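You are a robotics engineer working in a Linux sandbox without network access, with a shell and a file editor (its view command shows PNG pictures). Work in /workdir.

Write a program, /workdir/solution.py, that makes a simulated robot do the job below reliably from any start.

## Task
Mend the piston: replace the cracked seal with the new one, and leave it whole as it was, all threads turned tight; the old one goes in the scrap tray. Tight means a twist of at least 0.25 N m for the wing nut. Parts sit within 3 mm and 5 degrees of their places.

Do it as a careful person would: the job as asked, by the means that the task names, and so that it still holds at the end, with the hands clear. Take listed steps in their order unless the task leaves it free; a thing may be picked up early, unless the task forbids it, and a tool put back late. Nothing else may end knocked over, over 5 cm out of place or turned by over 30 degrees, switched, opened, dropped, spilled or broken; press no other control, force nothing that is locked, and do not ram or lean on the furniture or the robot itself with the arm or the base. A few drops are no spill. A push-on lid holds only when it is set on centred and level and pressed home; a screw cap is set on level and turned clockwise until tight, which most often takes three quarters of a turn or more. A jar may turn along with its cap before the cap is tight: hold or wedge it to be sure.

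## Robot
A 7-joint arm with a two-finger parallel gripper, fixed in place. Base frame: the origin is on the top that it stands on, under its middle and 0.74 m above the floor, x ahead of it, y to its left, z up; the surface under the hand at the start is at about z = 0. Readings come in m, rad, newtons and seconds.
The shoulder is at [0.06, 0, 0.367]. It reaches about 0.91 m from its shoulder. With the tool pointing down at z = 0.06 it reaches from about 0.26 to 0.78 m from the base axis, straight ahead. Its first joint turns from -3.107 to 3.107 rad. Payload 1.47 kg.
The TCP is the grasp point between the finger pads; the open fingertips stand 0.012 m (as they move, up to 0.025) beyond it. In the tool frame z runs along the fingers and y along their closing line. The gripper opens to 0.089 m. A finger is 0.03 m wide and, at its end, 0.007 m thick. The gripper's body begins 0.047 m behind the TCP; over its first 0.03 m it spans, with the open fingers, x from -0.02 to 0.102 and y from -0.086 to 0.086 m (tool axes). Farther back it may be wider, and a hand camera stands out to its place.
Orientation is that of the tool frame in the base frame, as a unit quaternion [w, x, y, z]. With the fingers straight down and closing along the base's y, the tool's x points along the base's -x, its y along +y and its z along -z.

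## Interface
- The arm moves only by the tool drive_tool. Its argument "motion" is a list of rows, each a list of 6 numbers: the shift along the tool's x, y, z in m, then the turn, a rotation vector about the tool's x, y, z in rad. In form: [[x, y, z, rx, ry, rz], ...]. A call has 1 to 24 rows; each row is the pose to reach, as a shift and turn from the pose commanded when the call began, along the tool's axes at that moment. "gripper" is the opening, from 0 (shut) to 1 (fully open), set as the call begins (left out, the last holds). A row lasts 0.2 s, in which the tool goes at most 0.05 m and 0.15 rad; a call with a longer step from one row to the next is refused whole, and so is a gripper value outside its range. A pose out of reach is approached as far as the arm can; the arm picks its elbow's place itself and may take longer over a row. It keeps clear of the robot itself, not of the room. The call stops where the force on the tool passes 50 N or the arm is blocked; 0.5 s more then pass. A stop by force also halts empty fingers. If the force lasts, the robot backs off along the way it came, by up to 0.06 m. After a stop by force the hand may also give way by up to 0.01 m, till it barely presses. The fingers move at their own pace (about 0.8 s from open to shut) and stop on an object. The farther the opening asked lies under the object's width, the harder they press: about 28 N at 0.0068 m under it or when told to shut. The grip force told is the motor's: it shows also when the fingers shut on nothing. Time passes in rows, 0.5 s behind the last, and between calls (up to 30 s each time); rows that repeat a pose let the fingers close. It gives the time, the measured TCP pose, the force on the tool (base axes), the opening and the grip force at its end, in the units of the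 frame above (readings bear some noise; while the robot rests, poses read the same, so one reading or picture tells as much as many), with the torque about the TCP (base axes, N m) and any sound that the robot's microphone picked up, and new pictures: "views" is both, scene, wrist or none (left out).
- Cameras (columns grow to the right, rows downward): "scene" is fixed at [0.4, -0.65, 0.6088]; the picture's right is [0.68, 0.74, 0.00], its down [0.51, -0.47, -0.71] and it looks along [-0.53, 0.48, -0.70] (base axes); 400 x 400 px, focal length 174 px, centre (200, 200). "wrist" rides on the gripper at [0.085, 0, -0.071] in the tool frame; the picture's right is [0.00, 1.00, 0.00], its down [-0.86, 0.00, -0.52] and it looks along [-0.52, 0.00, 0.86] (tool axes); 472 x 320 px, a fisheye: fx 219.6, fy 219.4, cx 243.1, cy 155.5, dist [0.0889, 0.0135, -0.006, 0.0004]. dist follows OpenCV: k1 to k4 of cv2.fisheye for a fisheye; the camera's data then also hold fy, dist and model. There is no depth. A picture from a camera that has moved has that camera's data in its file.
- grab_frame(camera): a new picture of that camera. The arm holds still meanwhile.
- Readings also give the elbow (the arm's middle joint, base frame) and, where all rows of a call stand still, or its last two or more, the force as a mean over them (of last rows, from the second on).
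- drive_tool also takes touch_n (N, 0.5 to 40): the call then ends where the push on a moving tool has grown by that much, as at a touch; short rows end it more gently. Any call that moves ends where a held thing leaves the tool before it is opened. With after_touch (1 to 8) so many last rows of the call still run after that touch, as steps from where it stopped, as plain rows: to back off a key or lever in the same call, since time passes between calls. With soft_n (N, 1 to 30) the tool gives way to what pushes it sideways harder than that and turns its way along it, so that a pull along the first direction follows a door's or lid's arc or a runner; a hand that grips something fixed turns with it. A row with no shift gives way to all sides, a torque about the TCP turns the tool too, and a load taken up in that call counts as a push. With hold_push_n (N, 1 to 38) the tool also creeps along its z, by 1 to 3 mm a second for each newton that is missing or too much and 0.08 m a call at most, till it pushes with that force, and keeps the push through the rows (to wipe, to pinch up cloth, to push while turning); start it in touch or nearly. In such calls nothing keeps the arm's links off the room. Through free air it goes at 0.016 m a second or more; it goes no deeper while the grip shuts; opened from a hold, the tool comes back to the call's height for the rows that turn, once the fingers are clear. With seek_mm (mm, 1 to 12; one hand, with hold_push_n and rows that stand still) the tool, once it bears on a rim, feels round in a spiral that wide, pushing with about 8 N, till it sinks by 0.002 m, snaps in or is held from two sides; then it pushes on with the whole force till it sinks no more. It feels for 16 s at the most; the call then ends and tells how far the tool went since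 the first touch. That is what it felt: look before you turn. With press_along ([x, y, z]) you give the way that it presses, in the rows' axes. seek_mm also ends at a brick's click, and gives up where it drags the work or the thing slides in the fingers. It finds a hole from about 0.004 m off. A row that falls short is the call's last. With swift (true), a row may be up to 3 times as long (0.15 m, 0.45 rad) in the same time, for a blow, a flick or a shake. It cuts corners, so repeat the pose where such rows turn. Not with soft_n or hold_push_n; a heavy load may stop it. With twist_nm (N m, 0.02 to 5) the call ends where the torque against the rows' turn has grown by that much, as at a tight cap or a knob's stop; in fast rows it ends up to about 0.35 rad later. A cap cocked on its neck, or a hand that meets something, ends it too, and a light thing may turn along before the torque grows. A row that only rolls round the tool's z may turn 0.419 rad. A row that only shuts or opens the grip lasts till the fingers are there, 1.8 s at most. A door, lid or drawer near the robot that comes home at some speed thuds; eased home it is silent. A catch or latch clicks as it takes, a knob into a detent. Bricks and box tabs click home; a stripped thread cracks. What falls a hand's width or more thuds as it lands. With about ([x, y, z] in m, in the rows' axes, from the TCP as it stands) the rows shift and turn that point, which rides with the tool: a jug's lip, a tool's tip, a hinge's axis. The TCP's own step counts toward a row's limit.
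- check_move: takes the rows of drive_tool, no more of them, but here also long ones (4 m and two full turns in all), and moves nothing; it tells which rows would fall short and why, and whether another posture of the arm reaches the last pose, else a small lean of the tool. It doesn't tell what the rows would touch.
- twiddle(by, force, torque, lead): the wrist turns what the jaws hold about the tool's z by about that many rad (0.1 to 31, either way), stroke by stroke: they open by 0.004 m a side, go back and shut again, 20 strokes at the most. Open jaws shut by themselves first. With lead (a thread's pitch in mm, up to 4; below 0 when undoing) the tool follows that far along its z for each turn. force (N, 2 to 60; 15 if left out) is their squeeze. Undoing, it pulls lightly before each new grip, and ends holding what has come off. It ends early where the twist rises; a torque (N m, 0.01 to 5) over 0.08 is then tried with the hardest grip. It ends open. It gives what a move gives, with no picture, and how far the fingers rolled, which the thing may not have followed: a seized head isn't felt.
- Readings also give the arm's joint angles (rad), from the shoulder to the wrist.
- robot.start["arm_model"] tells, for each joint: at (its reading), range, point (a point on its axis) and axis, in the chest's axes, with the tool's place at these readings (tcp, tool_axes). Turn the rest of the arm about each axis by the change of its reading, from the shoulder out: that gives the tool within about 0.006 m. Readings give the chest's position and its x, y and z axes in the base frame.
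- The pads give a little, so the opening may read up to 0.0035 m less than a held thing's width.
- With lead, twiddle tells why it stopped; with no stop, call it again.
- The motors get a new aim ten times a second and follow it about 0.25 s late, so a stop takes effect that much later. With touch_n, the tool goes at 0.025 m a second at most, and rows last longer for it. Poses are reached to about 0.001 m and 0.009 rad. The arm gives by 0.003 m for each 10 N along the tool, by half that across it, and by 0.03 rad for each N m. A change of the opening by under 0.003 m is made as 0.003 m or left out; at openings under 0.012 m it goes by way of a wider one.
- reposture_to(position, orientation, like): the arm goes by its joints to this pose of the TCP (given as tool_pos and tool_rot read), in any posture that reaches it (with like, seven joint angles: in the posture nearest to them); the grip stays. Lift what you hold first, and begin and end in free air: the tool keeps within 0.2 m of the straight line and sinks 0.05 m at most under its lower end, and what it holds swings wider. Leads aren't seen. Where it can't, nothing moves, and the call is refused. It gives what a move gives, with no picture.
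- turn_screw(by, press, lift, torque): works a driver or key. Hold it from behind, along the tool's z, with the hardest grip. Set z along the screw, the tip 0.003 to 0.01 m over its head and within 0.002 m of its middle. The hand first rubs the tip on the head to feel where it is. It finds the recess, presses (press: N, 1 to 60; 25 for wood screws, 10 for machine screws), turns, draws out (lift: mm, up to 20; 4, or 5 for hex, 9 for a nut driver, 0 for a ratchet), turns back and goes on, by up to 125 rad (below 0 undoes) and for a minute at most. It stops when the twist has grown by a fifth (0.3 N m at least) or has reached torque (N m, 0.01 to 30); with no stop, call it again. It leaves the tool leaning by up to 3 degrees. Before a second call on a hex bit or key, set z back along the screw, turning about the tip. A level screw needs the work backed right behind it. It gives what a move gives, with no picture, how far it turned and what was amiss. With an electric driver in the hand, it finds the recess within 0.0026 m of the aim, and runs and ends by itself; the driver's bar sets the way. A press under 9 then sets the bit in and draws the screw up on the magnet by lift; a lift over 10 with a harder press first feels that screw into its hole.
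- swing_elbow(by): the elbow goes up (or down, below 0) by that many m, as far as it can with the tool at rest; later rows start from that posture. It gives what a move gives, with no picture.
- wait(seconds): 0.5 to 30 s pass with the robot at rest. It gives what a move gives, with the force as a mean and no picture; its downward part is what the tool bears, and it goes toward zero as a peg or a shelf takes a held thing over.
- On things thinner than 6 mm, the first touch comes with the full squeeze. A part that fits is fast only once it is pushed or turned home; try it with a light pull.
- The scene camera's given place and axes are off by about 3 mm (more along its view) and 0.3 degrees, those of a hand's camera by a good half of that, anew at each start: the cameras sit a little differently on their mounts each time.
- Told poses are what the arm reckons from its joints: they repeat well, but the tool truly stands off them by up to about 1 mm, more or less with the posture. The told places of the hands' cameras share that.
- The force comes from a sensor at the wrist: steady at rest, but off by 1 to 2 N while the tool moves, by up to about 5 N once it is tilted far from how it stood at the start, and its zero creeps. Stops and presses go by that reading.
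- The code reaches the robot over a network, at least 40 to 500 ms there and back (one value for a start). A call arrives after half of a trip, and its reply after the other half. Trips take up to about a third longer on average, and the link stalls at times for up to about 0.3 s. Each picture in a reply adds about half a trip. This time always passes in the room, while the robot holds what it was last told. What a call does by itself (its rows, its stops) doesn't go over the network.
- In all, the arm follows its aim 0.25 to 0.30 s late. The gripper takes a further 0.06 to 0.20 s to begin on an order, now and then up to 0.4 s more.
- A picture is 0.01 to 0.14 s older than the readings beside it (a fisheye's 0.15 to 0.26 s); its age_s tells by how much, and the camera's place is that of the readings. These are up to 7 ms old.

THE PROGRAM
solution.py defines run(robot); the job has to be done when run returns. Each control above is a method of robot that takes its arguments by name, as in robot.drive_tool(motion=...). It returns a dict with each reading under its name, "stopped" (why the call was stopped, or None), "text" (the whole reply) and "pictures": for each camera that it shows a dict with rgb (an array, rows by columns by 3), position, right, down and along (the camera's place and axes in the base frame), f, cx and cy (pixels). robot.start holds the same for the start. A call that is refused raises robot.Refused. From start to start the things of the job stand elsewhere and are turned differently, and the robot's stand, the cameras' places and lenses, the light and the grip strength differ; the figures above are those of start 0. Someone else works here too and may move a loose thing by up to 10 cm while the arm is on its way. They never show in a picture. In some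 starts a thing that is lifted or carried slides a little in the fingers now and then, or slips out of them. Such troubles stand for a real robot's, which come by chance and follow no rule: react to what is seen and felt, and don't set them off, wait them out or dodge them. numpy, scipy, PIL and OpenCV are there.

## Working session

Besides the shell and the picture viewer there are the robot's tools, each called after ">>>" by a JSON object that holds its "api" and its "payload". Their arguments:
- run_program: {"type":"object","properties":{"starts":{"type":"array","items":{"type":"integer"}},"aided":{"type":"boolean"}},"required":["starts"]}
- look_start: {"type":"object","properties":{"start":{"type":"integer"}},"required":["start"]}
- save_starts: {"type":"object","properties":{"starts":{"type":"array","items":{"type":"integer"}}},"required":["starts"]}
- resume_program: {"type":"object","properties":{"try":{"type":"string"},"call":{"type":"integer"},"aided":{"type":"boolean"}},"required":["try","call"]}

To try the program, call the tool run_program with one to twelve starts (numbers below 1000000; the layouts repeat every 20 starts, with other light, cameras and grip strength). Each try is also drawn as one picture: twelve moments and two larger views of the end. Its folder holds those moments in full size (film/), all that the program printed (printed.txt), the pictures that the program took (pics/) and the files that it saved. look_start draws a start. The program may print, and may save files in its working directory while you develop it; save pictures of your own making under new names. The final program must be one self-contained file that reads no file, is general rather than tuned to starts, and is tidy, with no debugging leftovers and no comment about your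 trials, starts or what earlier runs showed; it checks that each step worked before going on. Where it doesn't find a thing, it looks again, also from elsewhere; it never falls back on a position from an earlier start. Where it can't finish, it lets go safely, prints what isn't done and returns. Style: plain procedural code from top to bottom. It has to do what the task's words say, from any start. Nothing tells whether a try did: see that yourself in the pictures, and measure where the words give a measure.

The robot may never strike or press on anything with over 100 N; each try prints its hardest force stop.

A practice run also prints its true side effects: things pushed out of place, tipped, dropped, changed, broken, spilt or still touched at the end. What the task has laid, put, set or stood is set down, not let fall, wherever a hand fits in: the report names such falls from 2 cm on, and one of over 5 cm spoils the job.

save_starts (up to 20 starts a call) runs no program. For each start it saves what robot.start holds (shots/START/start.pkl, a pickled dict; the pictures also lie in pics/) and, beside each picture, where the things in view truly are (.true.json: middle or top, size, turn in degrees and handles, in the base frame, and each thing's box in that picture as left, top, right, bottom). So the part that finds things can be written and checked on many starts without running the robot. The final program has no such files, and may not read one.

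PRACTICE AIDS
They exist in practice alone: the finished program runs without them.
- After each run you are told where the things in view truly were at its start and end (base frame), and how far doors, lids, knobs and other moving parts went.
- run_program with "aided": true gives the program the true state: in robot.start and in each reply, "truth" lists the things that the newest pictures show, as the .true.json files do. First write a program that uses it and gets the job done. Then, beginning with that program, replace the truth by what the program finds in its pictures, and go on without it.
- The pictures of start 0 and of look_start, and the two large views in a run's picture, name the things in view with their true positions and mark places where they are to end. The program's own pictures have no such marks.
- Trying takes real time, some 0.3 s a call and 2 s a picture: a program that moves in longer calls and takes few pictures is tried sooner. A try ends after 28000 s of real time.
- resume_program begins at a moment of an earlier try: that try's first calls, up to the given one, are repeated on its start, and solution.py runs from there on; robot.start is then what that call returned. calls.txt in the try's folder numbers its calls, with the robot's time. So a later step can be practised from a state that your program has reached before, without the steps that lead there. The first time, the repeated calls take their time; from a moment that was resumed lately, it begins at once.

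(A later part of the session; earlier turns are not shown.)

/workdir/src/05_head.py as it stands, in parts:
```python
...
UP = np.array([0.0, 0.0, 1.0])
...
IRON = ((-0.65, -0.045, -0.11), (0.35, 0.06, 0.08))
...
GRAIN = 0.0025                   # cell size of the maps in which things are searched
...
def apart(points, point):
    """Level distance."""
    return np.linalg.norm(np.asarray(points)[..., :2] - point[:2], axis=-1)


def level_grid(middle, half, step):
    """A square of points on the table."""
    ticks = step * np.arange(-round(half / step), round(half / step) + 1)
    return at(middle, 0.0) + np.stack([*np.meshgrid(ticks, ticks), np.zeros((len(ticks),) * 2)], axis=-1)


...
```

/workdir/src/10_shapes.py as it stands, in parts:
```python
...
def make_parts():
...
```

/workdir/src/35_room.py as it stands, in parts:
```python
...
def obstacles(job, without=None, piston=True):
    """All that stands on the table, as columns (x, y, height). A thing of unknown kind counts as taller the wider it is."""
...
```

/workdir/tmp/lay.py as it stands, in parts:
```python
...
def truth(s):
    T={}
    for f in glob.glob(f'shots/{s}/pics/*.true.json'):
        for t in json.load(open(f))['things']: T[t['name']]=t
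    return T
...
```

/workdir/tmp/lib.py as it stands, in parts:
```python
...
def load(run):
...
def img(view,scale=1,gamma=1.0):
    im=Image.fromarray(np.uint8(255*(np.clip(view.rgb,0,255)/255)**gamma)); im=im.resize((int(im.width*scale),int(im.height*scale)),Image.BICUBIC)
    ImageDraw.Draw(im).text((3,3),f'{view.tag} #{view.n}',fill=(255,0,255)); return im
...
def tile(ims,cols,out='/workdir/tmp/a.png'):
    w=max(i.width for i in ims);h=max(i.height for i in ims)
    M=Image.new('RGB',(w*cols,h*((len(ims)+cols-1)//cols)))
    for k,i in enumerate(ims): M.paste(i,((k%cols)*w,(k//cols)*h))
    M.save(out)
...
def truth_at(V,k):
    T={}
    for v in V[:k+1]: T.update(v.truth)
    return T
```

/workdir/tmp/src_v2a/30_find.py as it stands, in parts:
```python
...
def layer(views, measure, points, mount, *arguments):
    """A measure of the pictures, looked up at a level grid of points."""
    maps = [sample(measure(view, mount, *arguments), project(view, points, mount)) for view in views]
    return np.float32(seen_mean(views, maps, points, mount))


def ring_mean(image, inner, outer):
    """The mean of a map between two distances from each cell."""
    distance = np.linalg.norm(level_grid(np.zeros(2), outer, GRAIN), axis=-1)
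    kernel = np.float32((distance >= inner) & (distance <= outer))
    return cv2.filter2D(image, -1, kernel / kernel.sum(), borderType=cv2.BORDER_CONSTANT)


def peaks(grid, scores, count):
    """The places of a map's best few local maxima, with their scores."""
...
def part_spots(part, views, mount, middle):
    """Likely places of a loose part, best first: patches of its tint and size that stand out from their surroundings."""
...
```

```bash
cd /workdir && cat > tmp/lg.sh <<'EOF'
#!/bin/bash
# usage: lg.sh run from-pattern count
grep -v "^   #\|^spots\|^check\|^do up" runs/$1/log.txt | awk -v p="$2" 'f||$0~p{f=1;print}' | head -${3:-60} | cut -c1-170
EOF
chmod +x tmp/lg.sh; tmp/lg.sh 024_start36 "===== scrap" 110 | grep -v "^recognise.* \(98\|180\) \["; grep -n "force" runs/024_start36/log.txt | cut -c1-250
```

```text
===== scrap cracked seal
spot tray [ 422.3 -508.4    0. ] 0.7052
grip cracked seal 0.0492 0.0576 True [0. 0. 0.]
      truth cracked seal [0.212, -0.425, 0.167] 135.0000 0 [ 0.6 -0.3 17.9]
      truth cracked seal [0.331, -0.473, 0.167] 117.0000 1 [ 0.   0.4 17.8]
      truth cracked seal [0.327, -0.475, 0.009] 72.0000 180 
SABOTAGE cracked seal 4 7
SETBACK the part slipped out of the fingers
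recognise cracked seal 0 [ 211.7 -424.4   67.2] 0.0000 0.2471 0.0061
spot tray [ 422.5 -508.5    0. ] 0.7350
recognise cracked seal 0 [ 329.4 -474.6   -1.8] 0.0000 0.2137 0.3980
spot tray [ 422.4 -508.1    0. ] 0.6986
grip cracked seal 0.0046 0.0570 True [0. 0. 0.]
grip cracked seal 0.0046 0.0570 True [0. 0. 0.]
grip cracked seal 0.0057 0.0570 True [0. 0. 0.]
      truth scrap tray [0.42, -0.505, 0.023] 165.0000 6 
      truth cracked seal [0.327, -0.473, 0.164] 73.0000 178 [-1.5  1.1 17.4]
      truth scrap tray [0.419, -0.503, 0.177] 165.0000 5 
      truth cracked seal [0.327, -0.473, 0.168] 73.0000 178 [-1.4  1.9 17.3]
      truth scrap tray [0.42, -0.503, 0.181] 165.0000 5 
      truth cracked seal [0.421, -0.508, 0.168] 71.0000 179 [-0.9  1.1 17.4]
      truth scrap tray [0.512, -0.54, 0.182] 163.0000 6 
      truth cracked seal [0.422, -0.507, 0.072] 71.0000 179 [-1.1  1.2 17.4]
      truth scrap tray [0.513, -0.54, 0.086] 163.0000 5 
tray again 0.0876
SETBACK the scrap tray is not where it was
      truth cracked seal [0.422, -0.507, 0.168] 71.0000 178 [-1.3  1.4 17.4]
      truth scrap tray [0.513, -0.54, 0.181] 163.0000 5 
      truth cracked seal [0.421, -0.506, 0.311] 71.0000 178 [-1.2  1.6 17.3]
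      truth scrap tray [0.512, -0.539, 0.323] 163.0000 4 
      truth cracked seal [0.051, -0.476, 0.362] 86.0000 155 [-0.7  1.5 17.5]
      truth scrap tray [0.148, -0.476, 0.376] -179.0000 25 
      truth cracked seal [0.122, -0.381, 0.363] 97.0000 155 [-1.1  0.9 17.4]
      truth scrap tray [0.217, -0.364, 0.376] -169.0000 25 
      truth cracked seal [0.24, -0.505, 0.363] 108.0000 156 [-1.5  1.4 17.9]
      truth scrap tray [0.331, -0.472, 0.376] -159.0000 25 
      truth cracked seal [0.367, -0.364, 0.363] 128.0000 155 [-1.   1.7 18.1]
      truth scrap tray [0.44, -0.3, 0.376] -138.0000 25 
      truth cracked seal [0.253, -0.335, 0.362] 118.0000 155 [-0.8  1.4 17.9]
      truth scrap tray [0.336, -0.286, 0.376] -149.0000 25 
spot tray [ 197.5 -585.8    0. ] 0.2043
      truth cracked seal [0.28, -0.423, 0.362] 116.0000 155 [-1.3  1.8 18.7]
      truth scrap tray [0.366, -0.376, 0.376] -151.0000 25 
      truth cracked seal [0.298, -0.305, 0.362] 126.0000 155 [-1.9  1.1 18.3]
      truth scrap tray [0.375, -0.245, 0.375] -141.0000 25 
      truth cracked seal [0.461, -0.358, 0.364] 136.0000 155 [-1.1  1.1 18.3]
      truth scrap tray [0.524, -0.285, 0.377] -130.0000 25 
      truth cracked seal [0.504, -0.172, 0.363] 157.0000 155 [-1.7  1.5 18.6]
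      truth scrap tray [0.539, -0.081, 0.376] -110.0000 25 
      truth scrap tray [0.539, -0.081, 0.374] -110.0000 25 
      truth cracked seal [0.389, -0.202, 0.363] 147.0000 155 [-1.5  1.2 18.4]
      truth scrap tray [0.439, -0.119, 0.375] -120.0000 25 
spot tray [ 207.  -596.4    0. ] 0.2870
      truth cracked seal [-0.178, -0.413, 0.359] 59.0000 155 [-1.2  1.8 18.9]
      truth scrap tray [-0.093, -0.461, 0.371] 151.0000 24 
      truth cracked seal [-0.069, -0.365, 0.362] 69.0000 155 [-1.1  1.6 19.3]
      truth scrap tray [0.023, -0.397, 0.375] 161.0000 25 
      truth cracked seal [-0.025, -0.53, 0.363] 79.0000 155 [-1.7  1.6 18.9]
      truth scrap tray [0.071, -0.546, 0.376] 172.0000 25 
      truth cracked seal [0.154, -0.466, 0.363] 100.0000 155 [-1.   1.7 19. ]
      truth scrap tray [0.25, -0.445, 0.375] -167.0000 25 
      truth cracked seal [0.068, -0.387, 0.362] 90.0000 155 [-1.1  1.7 18.8]
      truth scrap tray [0.166, -0.384, 0.374] -178.0000 24 
spot tray [ 141.5 -171.     0. ] 0.2871
SETBACK the scrap tray is not to be seen
      truth cracked seal [0.051, -0.476, 0.361] 87.0000 155 [-1.8  0.9 18.6]
      truth scrap tray [0.148, -0.478, 0.373] 180.0000 25 
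      truth cracked seal [0.123, -0.381, 0.362] 98.0000 155 [-2.   1.1 19.2]
      truth scrap tray [0.219, -0.365, 0.374] -170.0000 25 
      truth cracked seal [0.24, -0.507, 0.364] 108.0000 155 [-1.   1.9 18.8]
      truth scrap tray [0.332, -0.474, 0.376] -160.0000 25 
      truth cracked seal [0.24, -0.505, 0.363] 108.0000 155 [-1.8  0.8 19.2]
      truth scrap tray [0.332, -0.473, 0.374] -160.0000 25 
      truth cracked seal [0.367, -0.363, 0.363] 129.0000 155 [-2.   1.  19.1]
      truth scrap tray [0.442, -0.301, 0.375] -139.0000 25 
      truth cracked seal [0.253, -0.335, 0.362] 119.0000 155 [-1.6  0.8 18.7]
      truth scrap tray [0.337, -0.286, 0.374] -149.0000 25 
spot tray [-108.2 -454.5    0. ] 0.2514
      truth cracked seal [0.281, -0.423, 0.361] 116.0000 155 [-2.1  0.9 19.5]
      truth scrap tray [0.367, -0.378, 0.373] -152.0000 25 
      truth cracked seal [0.297, -0.305, 0.361] 127.0000 155 [-2.   0.6 19.6]
      truth scrap tray [0.374, -0.246, 0.373] -142.0000 25 
      truth cracked seal [0.461, -0.356, 0.361] 137.0000 155 [-2.   1.1 19.9]
      truth scrap tray [0.525, -0.283, 0.373] -131.0000 25 
      truth cracked seal [0.504, -0.171, 0.362] 158.0000 155 [-2.1  1.2 19. ]
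      truth scrap tray [0.54, -0.08, 0.373] -111.0000 25 
      truth cracked seal [0.389, -0.202, 0.362] 148.0000 155 [-2.1  1.1 19.5]
      truth scrap tray [0.44, -0.119, 0.374] -121.0000 24 
spot tray [ 201.4 -576.4    0. ] 0.2633
      truth cracked seal [-0.177, -0.414, 0.359] 59.0000 155 [-1.8  0.8 19.9]
      truth scrap tray [-0.093, -0.463, 0.37] 150.0000 24 
      truth cracked seal [-0.069, -0.364, 0.361] 70.0000 155 [-1.5  1.4 19.8]
      truth scrap tray [0.023, -0.396, 0.373] 161.0000 25 
      truth cracked seal [-0.024, -0.531, 0.362] 80.0000 155 [-2.1  1.1 20.1]
      truth scrap tray [0.072, -0.546, 0.373] 171.0000 25 
      truth cracked seal [0.155, -0.467, 0.362] 101.0000 155 [-1.8  1.6 20.2]
      truth scrap tray [0.251, -0.448, 0.374] -168.0000 25 
      truth cracked seal [0.068, -0.387, 0.361] 91.0000 155 [-1.7  1.1 19.9]
      truth scrap tray [0.166, -0.385, 0.373] -179.0000 25 
spot tray [ 140.3 -165.8    0. ] 0.2281
SETBACK the scrap tray is not to be seen
      truth cracked seal [0.051, -0.477, 0.361] 88.0000 155 [-1.9  1.2 20.1]
      truth scrap tray [0.148, -0.479, 0.373] 179.0000 25 
      truth cracked seal [0.122, -0.381, 0.362] 99.0000 155 [-1.6  1.5 19.5]
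      truth scrap tray [0.219, -0.366, 0.373] -171.0000 25 
      truth cracked seal [0.24, -0.506, 0.362] 109.0000 155 [-1.7  1.1 19.8]
      truth scrap tray [0.332, -0.474, 0.373] -160.0000 25 
1079:   #662 drive 1474.9 [ 265.8 -391.8   40.6] y-135 l29 0.0221 [0.7, 2.4, 6.3] 0.01 stops so far: 1, the hardest at 50 N stopped in row 1: the force on the tool passed its limit at 50 N (the readings are from after the stop); the commanded pose is
```

```bash
cd /workdir && tmp/lg.sh 024_start41 "===== fit_on valve" 70
```

```text
===== fit_on valve weight
grip valve weight 0.0512 0.0260 True [0. 0. 0.]
grip valve weight 0.0512 0.0260 True [0. 0. 0.]
recognise valve weight 0 [ 118.2 -379.7    0. ] 120.1936 0.5362 0.5095
grip valve weight 0.0515 0.0260 True [0. 0. 0.]
      truth valve weight [0.185, -0.361, 0.009] 133.0000 0 
SETBACK the fingers did not close on the valve weight
recognise valve weight 0 [ 283.2 -424.4   94.3] 0.0000 0.1679 0.0021
spot tray [ 456.7 -394.2    0. ] 0.6336
recognise valve weight 0 [ 185.3 -361.5    0.4] 0.0000 0.4422 0.5759
recognise valve weight 122 [ 186.8 -353.8    3.4] -91.9359 0.2498 0.5345
recognise valve weight 180 [ 185.  -361.5   -0.4] 0.0000 0.2362 0.3661
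drag valve weight 0.0250 [-47.6  15.5   2. ]
      truth valve weight [0.185, -0.361, 0.01] 134.0000 5 [-4.   0.1 33.9]
      truth valve weight [0.184, -0.365, 0.009] 119.0000 0 [10.9 -3.2 40.2]
SETBACK the part slipped out of the fingers
recognise valve weight 0 [ 283.2 -424.7   94.8] 0.0000 0.1631 0.0035
spot tray [ 457.  -394.7    0. ] 0.6620
recognise valve weight 0 [ 184.  -365.3    1.1] 0.0000 0.4293 0.6044
recognise valve weight 122 [ 187.2 -358.4    3.7] -102.0252 0.2450 0.5496
recognise valve weight 180 [ 184.1 -365.1    2.1] 0.0000 0.2720 0.3844
grip valve weight 0.0190 0.0260 True [0. 0. 0.]
grip valve weight 0.0190 0.0260 True [0. 0. 0.]
recognise valve weight 0 [ 184.1 -365.3    0. ] 0.0000 0.5178 0.4777
grip valve weight 0.0189 0.0260 True [0. 0. 0.]
      truth valve weight [0.184, -0.364, 0.159] 119.0000 0 [-1.  -0.1 26. ]
      truth valve weight [0.209, -0.379, 0.159] 123.0000 0 [-1.7 -0.1 26. ]
      truth valve weight [0.209, -0.324, 0.009] -118.0000 180 
SABOTAGE valve weight 1 4
SETBACK the part slipped out of the fingers
recognise valve weight 0 [ 283.1 -424.5   93.9] 0.0000 0.1597 0.0021
spot tray [ 456.8 -394.3    0. ] 0.6516
recognise valve weight 0 [ 208.5 -324.3   12.6] 0.0000 0.2407 0.7222
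recognise valve weight 122 [ 209.7 -324.1   -4.4] -3.9069 0.3829 0.6768
recognise valve weight 180 [ 208.4 -324.1   -0.5] 0.0000 0.5265 0.5978
grip valve weight 0.0167 0.0420 True [0. 0. 0.]
grip valve weight 0.0167 0.0420 True [0. 0. 0.]
recognise valve weight 180 [ 208.7 -324.3    0. ] 0.0000 0.5174 0.5246
grip valve weight 0.0169 0.0420 True [0. 0. 0.]
      truth valve weight [0.207, -0.324, 0.161] -118.0000 180 [-0.1  0.4 24. ]
      truth valve weight [-0.017, -0.41, 0.16] 82.0000 180 [ 0.  -0.5 24.8]
      truth valve weight [-0.017, -0.41, 0.043] 82.0000 180 [ 0.3  0.3 24.6]
      truth valve weight [-0.017, -0.408, 0.017] 81.0000 180 [ 0.5  0.3 24.2]
      truth valve weight [-0.017, -0.408, 0.009] 81.0000 180 [ 0.3  0.5 23.9]
set down valve weight [ -17.1 -409.3   -0.9]
grip valve weight 0.0407 0.0420 True [0. 0. 0.]
recognise valve weight 180 [ -17.1 -408.3    0. ] -160.6227 0.4339 0.5787
      truth valve weight [-0.017, -0.409, 0.16] 81.0000 180 [-16.1   0.3  22.9]
      truth valve weight [-0.02, -0.41, 0.112] 114.0000 82 [-16.3  -0.1  22.8]
      truth valve weight [-0.02, -0.408, 0.047] 113.0000 82 [-15.9   0.1  22.2]
      truth valve weight [-0.02, -0.408, 0.022] 113.0000 82 [-15.6  -0.2  23.3]
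recognise valve weight 0 [ -23.3 -404.3    2.6] 0.0000 0.0533 0.0608
recognise valve weight 122 [ -26.3 -429.     4.3] -136.7278 0.0882 0.0748
recognise valve weight 180 [ -23.  -407.2    2.8] 0.0000 0.0869 0.0566
SETBACK the valve weight has rolled away
recognise valve weight 0 [ 283.2 -425.    94.3] 0.0000 0.1705 0.0068
spot tray [ 457.  -394.5    0. ] 0.6597
recognise valve weight 0 [ 425.9 -446.7    3. ] 0.0000 0.1285 0.1816
recognise valve weight 122 [ 425.9 -447.2    2.4] -146.1983 0.1836 0.1651
recognise valve weight 180 [ 395.5 -444.3   -0. ] 0.0000 0.1341 0.1144
recognise valve weight 0 [ 236.7 -437.7    1.8] 0.0000 0.0869 0.5674
recognise valve weight 122 [ 230.7 -437.8    1.7] 4.5265 0.1234 0.4161
recognise valve weight 180 [ 232.6 -437.7    1.9] 0.0000 0.1260 0.5328
recognise valve weight 0 [ 182.9 -275.5    2. ] 0.0000 0.1367 0.0659
recognise valve weight 122 [ 174.8 -261.4   -3.9] 17.9041 0.2098 0.0331
recognise valve weight 180 [ 174.3 -262.1   -2.6] 0.0000 0.1940 0.0581
recognise valve weight 0 [ 463.4 -398.1    5. ] 0.0000 0.1402 0.0632
recognise valve weight 122 [ 4.496e+02 -3.896e+02 -4.000e-01] 163.3639 0.2059 0.1159
recognise valve weight 180 [ 461.9 -392.7    4.9] 0.0000 0.1982 0.0980
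spot tray [ 456.4 -388.     0. ] 0.6397
```

```bash
cd /workdir && grep -n "recognise cracked seal" runs/024_start36/log.txt | head -12 | cut -c1-150; grep -n -A22 "truth valve weight \[-0.02, -0.408, 0.047\]" runs/024_start41/log.txt | cut -c1-200
```

```text
248:recognise cracked seal 0 [ 211.7 -424.4   67.2] 0.0000 0.2471 0.0061
266:recognise cracked seal 0 [ 329.4 -474.6   -1.8] 0.0000 0.2137 0.3980
267:recognise cracked seal 98 [ 348.8 -490.2   -2.3] -16.5717 0.4577 0.2430
268:recognise cracked seal 180 [ 3.271e+02 -4.751e+02 -4.000e-01] 0.0000 0.5017 0.4178
286:recognise cracked seal 180 [ 328.3 -475.8    0. ] 0.0000 0.4375 0.4003
737:recognise cracked seal 0 [ 211.7 -424.3   66.8] 0.0000 0.2343 0.0057
755:recognise cracked seal 0 [ 299.8 -527.6    4.7] 0.0000 0.2092 0.4569
756:recognise cracked seal 98 [ 313.6 -514.9   -1.9] 29.1794 0.4333 0.3743
757:recognise cracked seal 180 [ 2.994e+02 -5.315e+02 -4.000e-01] 0.0000 0.3588 0.4993
775:recognise cracked seal 98 [ 314.5 -512.5    0. ] 28.9700 0.4312 0.1608
789:recognise cracked seal 0 [ 211.8 -424.3   67.5] 0.0000 0.2455 0.0046
808:recognise cracked seal 0 [ 300.3 -526.6    1.3] 0.0000 0.2087 0.4069
539:      truth valve weight [-0.02, -0.408, 0.047] 113.0000 82 [-15.9   0.1  22.2]
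540-   #388 drive 812.5 [   5.2 -399.5   30.8] y-161 l38 0.0422 [-0.2, 1.7, 0.1] 0.14 
541-      truth valve weight [-0.02, -0.408, 0.022] 113.0000 82 [-15.6  -0.2  23.3]
542-   #389 drive 813.6 [   5.2 -399.7   30.4] y-161 l38 0.0422 [-0.1, 1.7, 1.1] 0.14 stopped in row 3: TOUCH
543-   #390 drive 814.7 [   5.2 -399.7   30.3] y-161 l38 0.0537 [-0.1, 1.8, 0.8] 0.14 
544-   #391 drive 815.9 [   5.3 -399.9   60.5] y-161 l38 0.0537 [-0.1, 1.8, 0.6] 0.14 
545-   #392 drive 817.5 [ -17.2 -408.5  185. ] y-161 l0 0.0537 [0.0, 0.1, -0.4] 0.0 
546-   #393 drive 822.3 [ -17.6 -408.9  184.5] y37 l0 0.0887 [0.1, -0.1, 0.1] 0.0 
547-   #394 drive 823.2 [ -17.7 -409.   184.6] y37 l0 0.0887 [0.1, -0.1, 0.2] 0.0 
548-   #395 drive 826.0 [ -17.  -407.7  185.5] y-44 l0 0.0887 [0.0, 0.0, -0.1] -0.01 
549-   #396 drive 826.8 [ -17.  -407.8  185.5] y-43 l0 0.0887 [-0.1, 0.0, 0.0] 0.0 
550-recognise valve weight 0 [ -23.3 -404.3    2.6] 0.0000 0.0533 0.0608
551-recognise valve weight 122 [ -26.3 -429.     4.3] -136.7278 0.0882 0.0748
552-recognise valve weight 180 [ -23.  -407.2    2.8] 0.0000 0.0869 0.0566
553-SETBACK the valve weight has rolled away
554-   #397 drive 829.0 [ -17.  -407.8  185.5] y-43 l0 0.0887 [0.0, 0.0, -0.1] -0.01 
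555-   #398 drive 832.4 [ 283.8 -424.5  183.7] y66 l0 0.0887 [-0.1, 0.0, -0.3] 0.0 
556-   #399 drive 833.3 [ 283.6 -424.6  184.1] y66 l0 0.0887 [-0.2, 0.0, 0.0] 0.0 
557-   #400 drive 836.5 [ 282.7 -425.   185.4] y169 l0 0.0887 [-0.1, 0.0, 0.1] -0.01 
558-   #401 drive 837.3 [ 282.7 -425.1  185.3] y169 l0 0.0887 [0.0, 0.1, 0.0] 0.0 
559-recognise valve weight 0 [ 283.2 -425.    94.3] 0.0000 0.1705 0.0068
560-   #402 drive 839.2 [ 282.3 -424.3  330.1] y169 l0 0.0887 [-0.2, 0.1, -0.3] 0.0 
561-   #403 repos 840.7 [ 282.5 -424.3  330.2] y169 l0 0.0887 [0.0, 0.2, 0.1] -0.01 
```

```bash
cd /workdir && python - <<'EOF'
exec(open('tmp/lib.py').read())
V,mount,rod=load('024_start41/')
sel=[v for v in V if 380<=v.n<=415]
print([v.n for v in sel])
tile([img(v,0.9) for v in sel[:9]],3)
EOF
```

```text
[380, 384, 394, 396, 399, 401, 405, 407, 409, 411, 413, 415]
```

View /workdir/tmp/a.png

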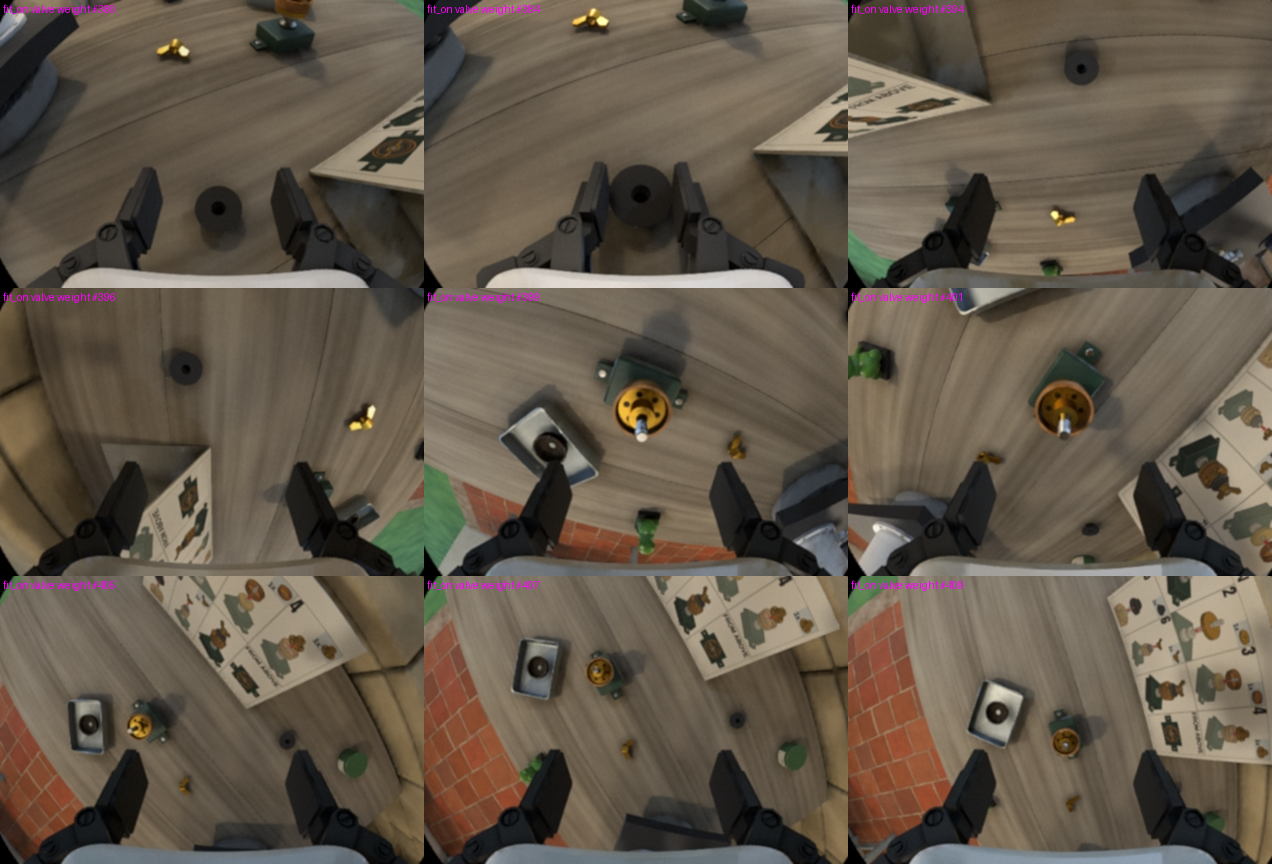

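```bash
cd /workdir && grep "^spots valve" runs/024_start41/log.txt | sed -n 4,8p | tr -d '[]()' | cut -c1-260; cat > tmp/jobstate.py <<'EOF'
import base64, zlib
for f in ('30_find','35_room','40_motion','45_search','50_handle'): exec(open(f'/workdir/src/{f}.py').read())
def note(*a): pass
def jobs(run):
    R=pickle.load(open(f'/workdir/runs/{run}record.pkl','rb')); out=[]
    for tag,n,r in R:
        if tag!='job': continue
        st=pickle.loads(zlib.decompress(base64.b64decode(r['state']))); P=make_parts()
        for k,d in st.pop('parts').items():
            p=getattr(P,k); p.pose,p.in_hand,p.seen_in_hand,p.held_width,p.stance=d['pose'],d['in_hand'],d['seen_in_hand'],d['held_width'],p.stances[d['stance']]
        out.append(SimpleNamespace(**st,parts=P,n=n,tag=r['tag'],why=r['why']))
    return out
def plot_things(job,marks=(),size=700):
    T=obstacles(job); im=Image.new('RGB',(size,size),(255,255,255)); d=ImageDraw.Draw(im)
    f=lambda p:(size/2+(p[0]-job.rod[0])*size/1.0,size/2-(p[1]-job.rod[1])*size/1.0)
    for t in T[np.argsort(T[:,2])]:
        x,y=f(t); h=t[2]; c=(255,0,0) if h>0.14 else (255,160,0) if h>0.07 else (0,160,0) if h>0.035 else (120,120,255); d.rectangle([x-2,y-2,x+2,y+2],fill=c)
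    for m in marks:
        x,y=f(m); d.ellipse([x-6,y-6,x+6,y+6],outline=(0,0,0),width=2)
    return im
EOF
python - <<'EOF'
exec(open('/workdir/tmp/lib.py').read()); exec(open('/workdir/tmp/jobstate.py').read())
J=jobs('024_start41/'); print([(j.n,j.why) for j in J])
V,mount,rod=load('024_start41/')
job=[j for j in J if j.n>400][0]
views=[v for v in V if 405<=v.n<=413]
sp=part_spots(job.parts.weight,views,mount,job.rod); print(np.round(sp,3))
a=plot_things(job,sp)
grid=level_grid(job.rod,0.5,GRAIN); L=layer(views,likeness,grid+0.01*UP,mount,IRON)
b=Image.fromarray(np.uint8(255*L[::-1])).resize((700,700)).convert('RGB')
tile([a,b],2)
EOF
```

```text
spots valve weight   75., -114., 0.37,  408., -464., 0.35, 113., -37., 0.33,  230., -447., 0.32,  268., -474., 0.3,  375., -174., 0.29,   75., -144., 0.29, -127.,  -99., 0.28
spots valve weight   78., -142., 0.35,  -40., -164., 0.27,  408., -467., 0.27, 110., -29., 0.25,  270., -819., 0.24,  370., -172., 0.22,  -15., -159., 0.22,  305., -479., 0.22
spots valve weight  230., -444., 0.44,  260., -472., 0.44, 128., -44., 0.41,   5., -42., 0.41,  30., -44., 0.41,  410., -464., 0.38,  -72., -427., 0.37,   73., -109., 0.35
spots valve weight   75., -114., 0.38,  408., -467., 0.36, 113., -39., 0.35,  265., -474., 0.31,  -70., -429., 0.3,  230., -447., 0.3,   75., -144., 0.29,  375., -174., 0.29
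spots valve weight   78., -139., 0.36,  -42., -162., 0.29, 108., -29., 0.25,  270., -819., 0.25,  -17., -157., 0.21,  408., -467., 0.21,  218., -437., 0.21,   85., -114., 0.2
[(43, '====='), (127, 'SETBACK'), (152, '====='), (167, '====='), (181, '====='), (214, '====='), (239, '====='), (263, '====='), (271, 'SETBACK'), (302, 'SETBACK'), (339, 'SETBACK'), (396, 'SETBACK'), (509, 'SETBACK'), (628, 'SETBACK'), (745, 'SETBACK'), (852, 'SETBACK'), (955, 'SETBACK'), (1067, 'SETBACK')]
[[ 0.075 -0.114  0.   ]
 [ 0.408 -0.464  0.   ]
 [ 0.113 -0.037  0.   ]
 [ 0.23  -0.447  0.   ]
 [ 0.268 -0.474  0.   ]
 [ 0.375 -0.174  0.   ]
 [ 0.075 -0.144  0.   ]
 [-0.127 -0.099  0.   ]]
```

View /workdir/tmp/a.png

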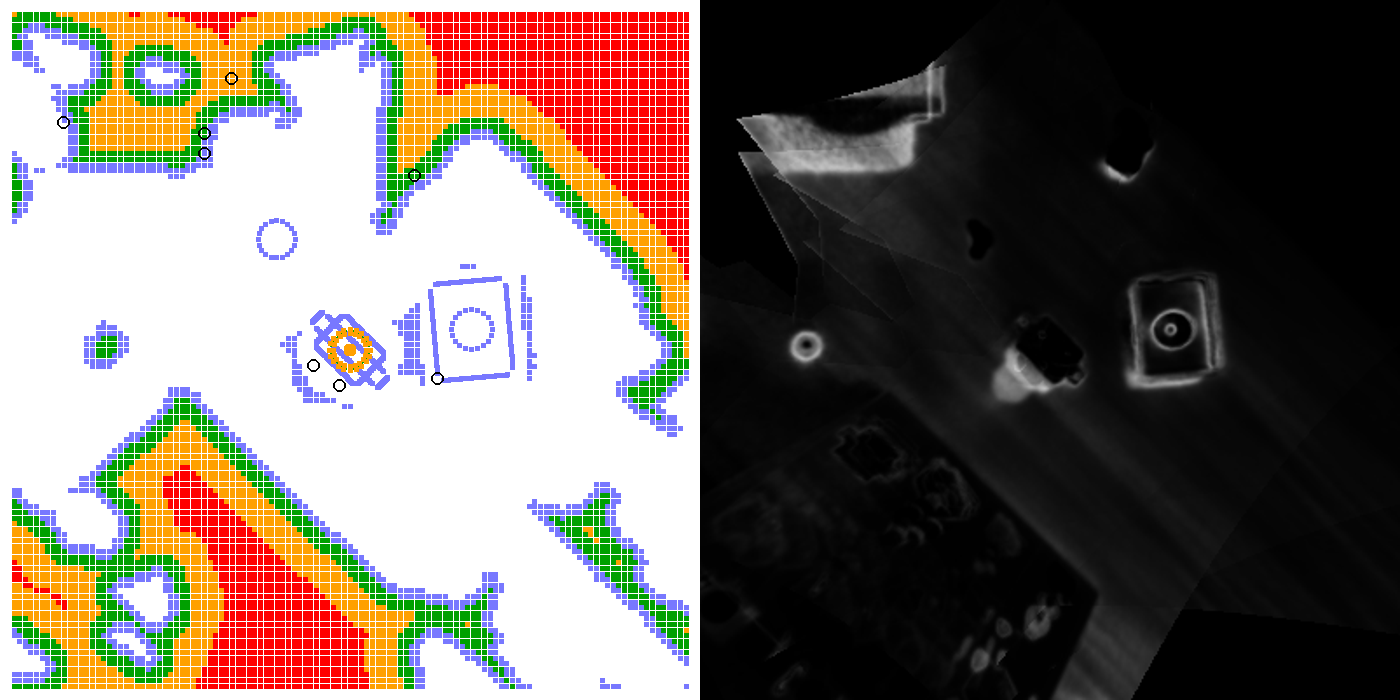

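```bash
cd /workdir && cat > tmp/surveys.py <<'EOF'
exec(open('/workdir/tmp/lib.py').read()); exec(open('/workdir/tmp/jobstate.py').read())
import glob, os
NAMES={'nut':'wing nut','weight':'valve weight','spreader':'spreader','old_seal':'cracked seal','new_seal':'seal'}
def surveys(run, limit=6):
    V,mount,rod=load(run); out=[]; k=0; T={}
    if rod is None: return []
    while k<len(V)-4:
        if all(v.tool[0][2]>0.36 for v in V[k:k+5]) and V[k].n>20 and V[k+4].n-V[k].n<14:
            T=truth_at(V,k+4)
            P={a:T[b] for a,b in NAMES.items() if b in T and T[b]['centre'][2]<0.04}
            key=tuple((a,tuple(np.round(t['centre'][:2],2))) for a,t in P.items())
            if sum(o.key==key for o in out)<2: out.append(SimpleNamespace(views=V[k:k+5],mount=mount,rod=rod,truth=P,key=key,run=run,n=V[k].n))
            k+=5
        else: k+=1
    return out
EOF
cat > tmp/mk_surv.py <<'EOF'
exec(open('/workdir/tmp/surveys.py').read())
runs=[os.path.basename(os.path.dirname(p))+'/' for p in sorted(glob.glob('runs/0[12]*/record.pkl')) if os.path.basename(os.path.dirname(p))[:3] in sys.argv[1:]]
P=make_parts(); out=[]
for run in runs:
    try: S=surveys(run)
    except Exception as e: print(run,e); continue
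    for s in S:
        grid=level_grid(s.rod,0.45,GRAIN)
        for a,t in s.truth.items():
            if a=='new_seal' and sum(o['run']==run and o['part']==a for o in out)>=1 and t['tilt']<5: continue
            out.append(dict(run=run,n=s.n,part=a,truth=t,rod=s.rod,alike=np.float16(layer(s.views,likeness,grid+0.01*UP,s.mount,getattr(P,a).tint))))
    print(run,len(S),len(out),flush=True)
pickle.dump(out,open('tmp/surv.pkl','wb'))
EOF
time python tmp/mk_surv.py 018 024 | tail -3
```

```text
024_start41/ 8 196
024_start42/ 9 222
024_start43/ 9 248
real	1m33.833s
user	1m28.397s
sys	0m3.284s
```

```bash
cd /workdir && cat > tmp/rank.py <<'EOF'
exec(open('/workdir/tmp/lib.py').read()); exec(open('/workdir/tmp/jobstate.py').read())
D=pickle.load(open('tmp/surv.pkl','rb')); P=make_parts()
def sector_means(image, inner, outer, n=8):
    g=level_grid(np.zeros(2),outer,GRAIN); d=np.linalg.norm(g,axis=-1); a=np.floor((np.arctan2(g[...,1],g[...,0])+np.pi)/(2*np.pi)*n).astype(int)%n
    return np.array([cv2.filter2D(image,-1,np.float32((d>=inner)&(d<=outer)&(a==k))/((d>=inner)&(d<=outer)&(a==k)).sum(),borderType=cv2.BORDER_CONSTANT) for k in range(n)])
def A(al,s): return ring_mean(al,0,s.width/2)-ring_mean(al,s.radius+.006,s.radius+.014)
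def B(al,s): return ring_mean(al,0,s.width/2)-sector_means(al,s.radius+.006,s.radius+.014).max(0)
def C(al,s): return ring_mean(al,0,s.radius*.8)-sector_means(al,s.radius+.006,s.radius+.014).max(0)
def E(al,s):
    m=sector_means(al,s.radius+.006,s.radius+.014); return ring_mean(al,0,s.radius*.7)-0.5*m.max(0)-0.5*m.mean(0)
def F(al,s):
    m=sector_means(al,s.radius+.006,s.radius+.014); return ring_mean(al,0,s.radius*.7)-np.sort(m,0)[-3:].mean(0)
def G(al,s):
    return ring_mean(al,0,s.radius*.7)-2*ring_mean(al,s.radius+.006,s.radius+.014)
def H(al,s):
    return ring_mean(al,0,s.radius*.8)-3*ring_mean(al,s.radius+.006,s.radius+.014)
res={}
for d in D:
    s=getattr(P,d['part']).stances[0]; grid=level_grid(d['rod'],0.45,GRAIN); row=[]
    for f in (A,B,C,E,F,G,H):
        pk=peaks(grid,f(np.float32(d['alike']),s),20); r=[k for k,(p,sc) in enumerate(pk) if apart(p,np.array(d['truth']['centre']))<0.02]
        row.append(r[0] if r else 20)
    res.setdefault(d['part'],[]).append(row)
    if min(row)>2 or d['truth']['tilt']>5: print(d['run'],d['n'],d['part'],d['truth']['centre'],d['truth']['tilt'],row)
for k,r in res.items(): r=np.array(r); print(k,len(r),'top1',(r==0).sum(0),'top4',(r<4).sum(0),'top10',(r<10).sum(0))
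EOF
time python tmp/rank.py
```

```text
018_start29/ 278 nut [0.13, -0.301, 0.009] 123 [0, 0, 0, 0, 0, 0, 0]
018_start29/ 301 nut [0.13, -0.301, 0.009] 123 [0, 0, 0, 0, 0, 0, 0]
024_start36/ 129 nut [0.253, -0.402, 0.013] 180 [0, 0, 0, 0, 0, 0, 0]
024_start36/ 173 nut [0.253, -0.402, 0.013] 180 [0, 0, 0, 0, 0, 0, 0]
024_start36/ 198 nut [0.253, -0.402, 0.013] 180 [0, 0, 2, 0, 0, 0, 1]
024_start36/ 198 old_seal [0.327, -0.475, 0.009] 180 [0, 0, 0, 0, 0, 0, 20]
024_start36/ 213 nut [0.253, -0.402, 0.013] 180 [0, 0, 3, 0, 0, 0, 1]
024_start36/ 213 old_seal [0.327, -0.475, 0.009] 180 [0, 0, 0, 0, 0, 0, 13]
024_start36/ 239 nut [0.253, -0.402, 0.013] 180 [0, 0, 1, 1, 1, 1, 1]
024_start36/ 441 nut [0.253, -0.402, 0.013] 180 [0, 0, 1, 0, 0, 0, 1]
024_start36/ 441 old_seal [0.3, -0.532, 0.009] 180 [0, 0, 0, 0, 0, 0, 20]
024_start36/ 456 nut [0.253, -0.402, 0.013] 180 [0, 0, 1, 0, 0, 0, 1]
024_start36/ 456 old_seal [0.3, -0.532, 0.009] 180 [0, 0, 0, 0, 0, 0, 20]
024_start36/ 606 nut [0.253, -0.402, 0.013] 180 [0, 0, 1, 0, 0, 0, 1]
024_start36/ 606 old_seal [0.391, -0.486, 0.013] 180 [0, 0, 0, 0, 0, 0, 0]
024_start36/ 688 old_seal [0.391, -0.486, 0.013] 180 [0, 0, 0, 0, 0, 0, 0]
024_start36/ 829 old_seal [0.391, -0.486, 0.013] 180 [0, 0, 0, 0, 0, 0, 0]
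024_start38/ 127 nut [0.139, -0.367, 0.01] 98 [0, 0, 0, 0, 0, 0, 0]
024_start38/ 171 nut [0.139, -0.367, 0.01] 98 [0, 0, 1, 1, 1, 1, 1]
024_start38/ 171 spreader [-0.2, -0.252, 0.017] 120 [0, 0, 0, 0, 0, 0, 0]
024_start38/ 187 nut [0.139, -0.367, 0.01] 98 [0, 0, 0, 0, 0, 0, 0]
024_start38/ 187 spreader [-0.2, -0.252, 0.017] 120 [0, 0, 0, 0, 0, 0, 0]
024_start38/ 263 nut [0.139, -0.367, 0.01] 98 [0, 0, 1, 1, 1, 1, 1]
024_start38/ 318 nut [0.14, -0.343, 0.01] 98 [0, 0, 0, 0, 0, 0, 0]
024_start38/ 318 weight [0.282, -0.405, 0.016] 122 [5, 2, 1, 4, 4, 4, 4]
024_start38/ 380 nut [0.14, -0.343, 0.01] 98 [0, 0, 0, 0, 0, 0, 0]
024_start38/ 428 nut [0.14, -0.343, 0.01] 98 [0, 0, 0, 0, 0, 0, 0]
024_start38/ 462 nut [0.294, -0.384, 0.009] 123 [0, 0, 0, 0, 0, 0, 0]
024_start40/ 128 nut [0.192, -0.309, 0.01] 98 [0, 1, 0, 1, 0, 0, 0]
024_start40/ 183 nut [0.192, -0.309, 0.01] 98 [0, 0, 0, 0, 0, 0, 0]
024_start40/ 255 nut [0.192, -0.309, 0.01] 98 [0, 0, 1, 0, 0, 0, 1]
024_start40/ 284 nut [0.192, -0.309, 0.01] 98 [0, 0, 1, 1, 1, 1, 1]
024_start40/ 356 nut [0.192, -0.309, 0.01] 98 [1, 0, 0, 0, 0, 0, 0]
024_start40/ 386 nut [0.191, -0.334, 0.01] 98 [0, 0, 0, 1, 0, 0, 0]
024_start40/ 429 nut [0.38, -0.381, 0.01] 98 [0, 0, 0, 0, 0, 0, 0]
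024_start41/ 139 nut [0.181, -0.266, 0.01] 98 [0, 0, 0, 0, 0, 0, 0]
024_start41/ 184 nut [0.181, -0.266, 0.01] 98 [0, 0, 0, 0, 0, 0, 0]
024_start41/ 282 nut [0.181, -0.266, 0.01] 98 [0, 0, 0, 0, 0, 0, 0]
024_start41/ 313 nut [0.181, -0.266, 0.01] 98 [0, 0, 0, 0, 0, 0, 0]
024_start41/ 347 nut [0.181, -0.266, 0.01] 98 [0, 0, 0, 0, 0, 0, 0]
024_start41/ 347 weight [0.209, -0.324, 0.009] 180 [0, 0, 0, 0, 0, 0, 0]
024_start41/ 405 nut [0.181, -0.266, 0.01] 98 [0, 0, 0, 0, 0, 0, 0]
024_start41/ 405 weight [-0.017, -0.409, 0.009] 180 [20, 20, 20, 20, 20, 20, 20]
024_start41/ 437 nut [0.181, -0.266, 0.01] 98 [0, 0, 0, 0, 0, 0, 0]
024_start41/ 437 weight [-0.017, -0.409, 0.009] 180 [20, 20, 20, 20, 20, 20, 20]
024_start42/ 276 spreader [0.078, -0.432, 0.017] 119 [0, 0, 0, 0, 0, 0, 0]
024_start42/ 313 spreader [0.07, -0.432, 0.017] 119 [0, 0, 0, 0, 0, 0, 0]
024_start42/ 451 nut [0.113, -0.299, 0.01] 98 [0, 0, 0, 0, 0, 0, 0]
024_start43/ 173 weight [0.378, 0.151, 0.009] 180 [0, 0, 0, 0, 0, 0, 0]
024_start43/ 202 weight [0.378, 0.151, 0.009] 180 [0, 0, 0, 0, 0, 0, 0]
024_start43/ 228 weight [0.378, 0.151, 0.009] 180 [0, 0, 0, 0, 0, 0, 0]
024_start43/ 243 weight [0.378, 0.151, 0.009] 180 [0, 0, 0, 0, 0, 0, 0]
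024_start43/ 294 weight [0.378, 0.151, 0.009] 180 [0, 0, 0, 0, 0, 0, 0]
024_start43/ 349 weight [0.378, 0.151, 0.009] 180 [0, 0, 0, 0, 0, 0, 0]
new_seal 20 top1 [20 20 20 20 20 20 20] top4 [20 20 20 20 20 20 20] top10 [20 20 20 20 20 20 20]
nut 72 top1 [64 71 41 44 46 45 39] top4 [72 72 72 72 72 72 72] top10 [72 72 72 72 72 72 72]
weight 59 top1 [54 55 55 55 55 55 56] top4 [55 57 57 55 55 56 56] top10 [56 57 57 57 57 57 57]
spreader 47 top1 [42 40 43 43 43 46 46] top4 [47 47 47 47 47 47 47] top10 [47 47 47 47 47 47 47]
old_seal 50 top1 [50 50 50 50 50 50 46] top4 [50 50 50 50 50 50 46] top10 [50 50 50 50 50 50 46]
real	3m18.756s
user	3m11.561s
sys	0m1.996s
```

```bash
cd /workdir && sed -n 1055,1092p runs/024_start36/log.txt | grep -v "^spots" | cut -c1-170; for s in 38 40 42; do echo "=== $s"; grep -v "^   #\|^spots\|^check\|^do up" runs/024_start$s/log.txt | grep -B7 -A0 "SETBACK the [vwf]" | cut -c1-140; done
```

```text
      truth valve weight [0.212, -0.424, 0.126] 75.0000 0 [ 0.4  0.3 26. ]
probe valve weight [0. 0. 0.] [  0.3   0.2 117.2] [0.4, 0.4, 0.4]
   #647 drive 1439.4 [ 211.5 -423.8  134. ] y105 l0 0.026 [0.3, 0.7, 0.1] 0.0 
      truth valve weight [0.212, -0.424, 0.107] 74.0000 0 [ 0.3 -0.4 27. ]
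   #648 drive 1441.7 [ 211.6 -424.   130.5] y105 l0 0.026 [0.2, 0.9, 1.4] 0.0 stopped in row 7: TOUCH
      truth valve weight [0.212, -0.424, 0.104] 75.0000 0 [ 0.1 -0.3 26.5]
seated valve weight [-0.2 -0.3 95.7] [0.2, 0.9, 1.4]
   #649 drive 1443.1 [ 211.6 -424.   130.5] y105 l0 0.0376 [0.2, 0.7, 1.0] 0.0 
   #650 drive 1444.6 [ 211.5 -423.8  161.4] y105 l0 0.0376 [0.6, 0.6, 1.2] -0.01 
   #651 drive 1445.6 [ 212.2 -424.3  184.5] y105 l0 0.0376 [0.3, 0.4, 0.8] -0.01 
   #652 drive 1447.5 [ 212.1 -424.   329.6] y105 l0 0.0376 [0.2, 1.0, 0.6] -0.01 
   #653 repos 1449.2 [ 212.  -424.   329.6] y105 l0 0.0376 [0.4, 0.5, 1.1] -0.01 
   #654 drive 1455.8 [ 212.5 -424.2  184.6] y161 l0 0.0888 [0.6, 0.5, 1.2] 0.0 
   #655 drive 1456.8 [ 212.5 -424.2  184.9] y161 l0 0.0888 [0.6, 0.5, 1.3] 0.0 
   #656 drive 1460.4 [ 211.5 -424.9  185.1] y58 l0 0.0888 [0.0, 1.0, 1.4] 0.0 
   #657 drive 1461.5 [ 211.5 -424.9  185.1] y58 l0 0.0888 [0.1, 0.9, 1.2] 0.0 
recognise valve weight 0 [ 211.9 -424.4   95.3] 0.0000 0.4012 0.4676
===== screw_on wing nut
grip wing nut 0.0001 0.0510 False [-5. 10.  0.]
drag wing nut 0.0052 [29.4 40.5  2. ]
   #658 drive 1467.4 [ 253.1 -398.   184.8] y-162 l24 0.0636 [0.5, 1.0, 1.2] 0.02 
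   #659 drive 1469.1 [ 262.4 -393.3  185.2] y-135 l29 0.0636 [0.2, 0.9, 1.1] 0.03 
   #660 drive 1470.7 [ 261.2 -395.    67.8] y-135 l29 0.0636 [0.6, 0.8, 1.4] 0.03 
   #661 drive 1473.0 [ 261.4 -393.    33.2] y-135 l29 0.0636 [0.3, 0.9, 1.5] 0.03 
   #662 drive 1474.9 [ 265.8 -391.8   40.6] y-135 l29 0.0221 [0.7, 2.4, 6.3] 0.01 stops so far: 1, the hardest at 50 N stopped in row 1: the force on the tool passed its 
      truth wing nut [0.254, -0.405, 0.014] 114.0000 174 [-2.5  1.  31.8]
   #663 drive 1477.9 [ 294.3 -351.5   40.9] y-135 l29 0.0221 [-0.1, 0.9, 2.2] 0.02 stops so far: 1, the hardest at 50 N
      truth wing nut [0.282, -0.365, 0.014] 114.0000 174 [-3.   0.8 32.4]
   #664 drive 1479.6 [ 294.8 -351.5   40.9] y-135 l29 0.0636 [0.4, 1.0, 1.6] 0.02 stops so far: 1, the hardest at 50 N
      truth wing nut [0.283, -0.365, 0.013] 115.0000 180 [-2.2  1.2 33.1]
   #665 drive 1481.5 [ 294.7 -350.7  184.3] y-135 l29 0.0636 [0.4, 0.7, 0.7] -0.01 stops so far: 1, the hardest at 50 N
   #666 drive 1484.1 [ 286.7 -360.7  184.9] y-99 l0 0.0888 [0.3, 0.8, 1.1] -0.01 stops so far: 1, the hardest at 50 N
   #667 drive 1485.2 [ 286.4 -360.6  184.9] y-99 l0 0.0888 [0.4, 0.8, 0.8] 0.0 stops so far: 1, the hardest at 50 N
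   #668 drive 1488.4 [ 285.8 -360.5  185.1] y-179 l0 0.0888 [0.6, 0.5, 0.9] -0.01 stops so far: 1, the hardest at 50 N
   #669 drive 1489.4 [ 286.3 -360.2  185.1] y-179 l0 0.0888 [0.8, 0.6, 1.1] 0.0 stops so far: 1, the hardest at 50 N
recognise wing nut 0 [ 281.4 -367.4    1.7] -74.9791 0.2399 0.3768
recognise wing nut 96 [ 278.1 -370.5   -3.5] 26.6805 0.2531 0.3418
recognise wing nut 123 [ 277.4 -376.8    6.7] -115.9636 0.2801 0.2812
=== 38
      truth valve weight [-0.167, -0.321, 0.009] 54.0000 0 [ 0.7 -0.2 23.8]
recognise valve weight 0 [-167.4 -320.6    0.7] 0.0000 0.4862 0.6172
recognise valve weight 122 [-175.7 -321.3    4.1] 10.7762 0.2877 0.5860
recognise valve weight 180 [-167.5 -320.5  -12.3] 0.0000 0.6232 0.5902
grip valve weight 0.0263 0.0420 True [0. 0. 0.]
grip valve weight 0.0263 0.0420 True [0. 0. 0.]
recognise valve weight 180 [-167.7 -321.8    0. ] 0.0000 0.2238 0.3639
SETBACK the valve weight is not where it was
--
      truth valve weight [0.071, -0.425, 0.105] 54.0000 0 [-1.4 -0.4 25.6]
seated valve weight [-0.  -0.3 96. ] [0.1, 1.0, 1.9]
recognise valve weight 0 [  70.5 -424.5   95.7] 0.0000 0.4287 0.4420
===== screw_on wing nut
grip wing nut 0.0080 0.0510 True [0. 0. 0.]
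grip wing nut 0.0080 0.0510 True [0. 0. 0.]
recognise wing nut 96 [ 137.8 -359.2    0. ] 93.6585 0.1633 0.1374
SETBACK the wing nut is not where it was
=== 40
      truth valve weight [0.141, -0.354, 0.104] -169.0000 0 [ 0.2  0.4 26.4]
seated valve weight [ 0.  -0.7 95.5] [0.0, -0.1, 0.9]
recognise valve weight 0 [ 141.4 -354.4   95.5] 0.0000 0.4820 0.5976
===== screw_on wing nut
grip wing nut 0.0105 0.0510 False [-4. 23.  0.]
grip wing nut 0.0105 0.0510 False [-4. 23.  0.]
recognise wing nut 96 [ 194.7 -308.7    0. ] 8.9157 0.3368 0.1396
SETBACK the wing nut is not where it was
--
recognise wing nut 123 [ 194.  -308.     2.9] 8.4984 0.3270 0.3810
recognise wing nut 180 [ 184.  -307.7    3.9] -21.2865 0.2157 0.2464
grip wing nut 0.0024 0.0510 True [0. 0. 0.]
grip wing nut 0.0024 0.0510 True [0. 0. 0.]
recognise wing nut 96 [ 194.9 -308.7    0. ] 7.8862 0.3979 0.2592
grip wing nut 0.0095 0.0510 False [-3. 23.  0.]
      truth wing nut [0.191, -0.326, 0.009] 81.0000 122 [-11.5  17.9  29.9]
SETBACK the fingers did not close on the wing nut
=== 42
grip spreader 0.0011 0.0470 False [-8. -8.  0.]
grip spreader 0.0011 0.0470 False [-8. -8.  0.]
      truth piston body [0.141, -0.424, 0.06] 136.0000 5 
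      truth seal [0.141, -0.425, 0.076] 132.0000 5 
recognise spreader 120 [  74.5 -435.6    0. ] 138.4145 0.5362 0.5668
grip spreader 0.0014 0.0470 False [-8. -9.  0.]
      truth piston body [0.142, -0.424, 0.059] 142.0000 0 
SETBACK the fingers met something on the way to the spreader
```

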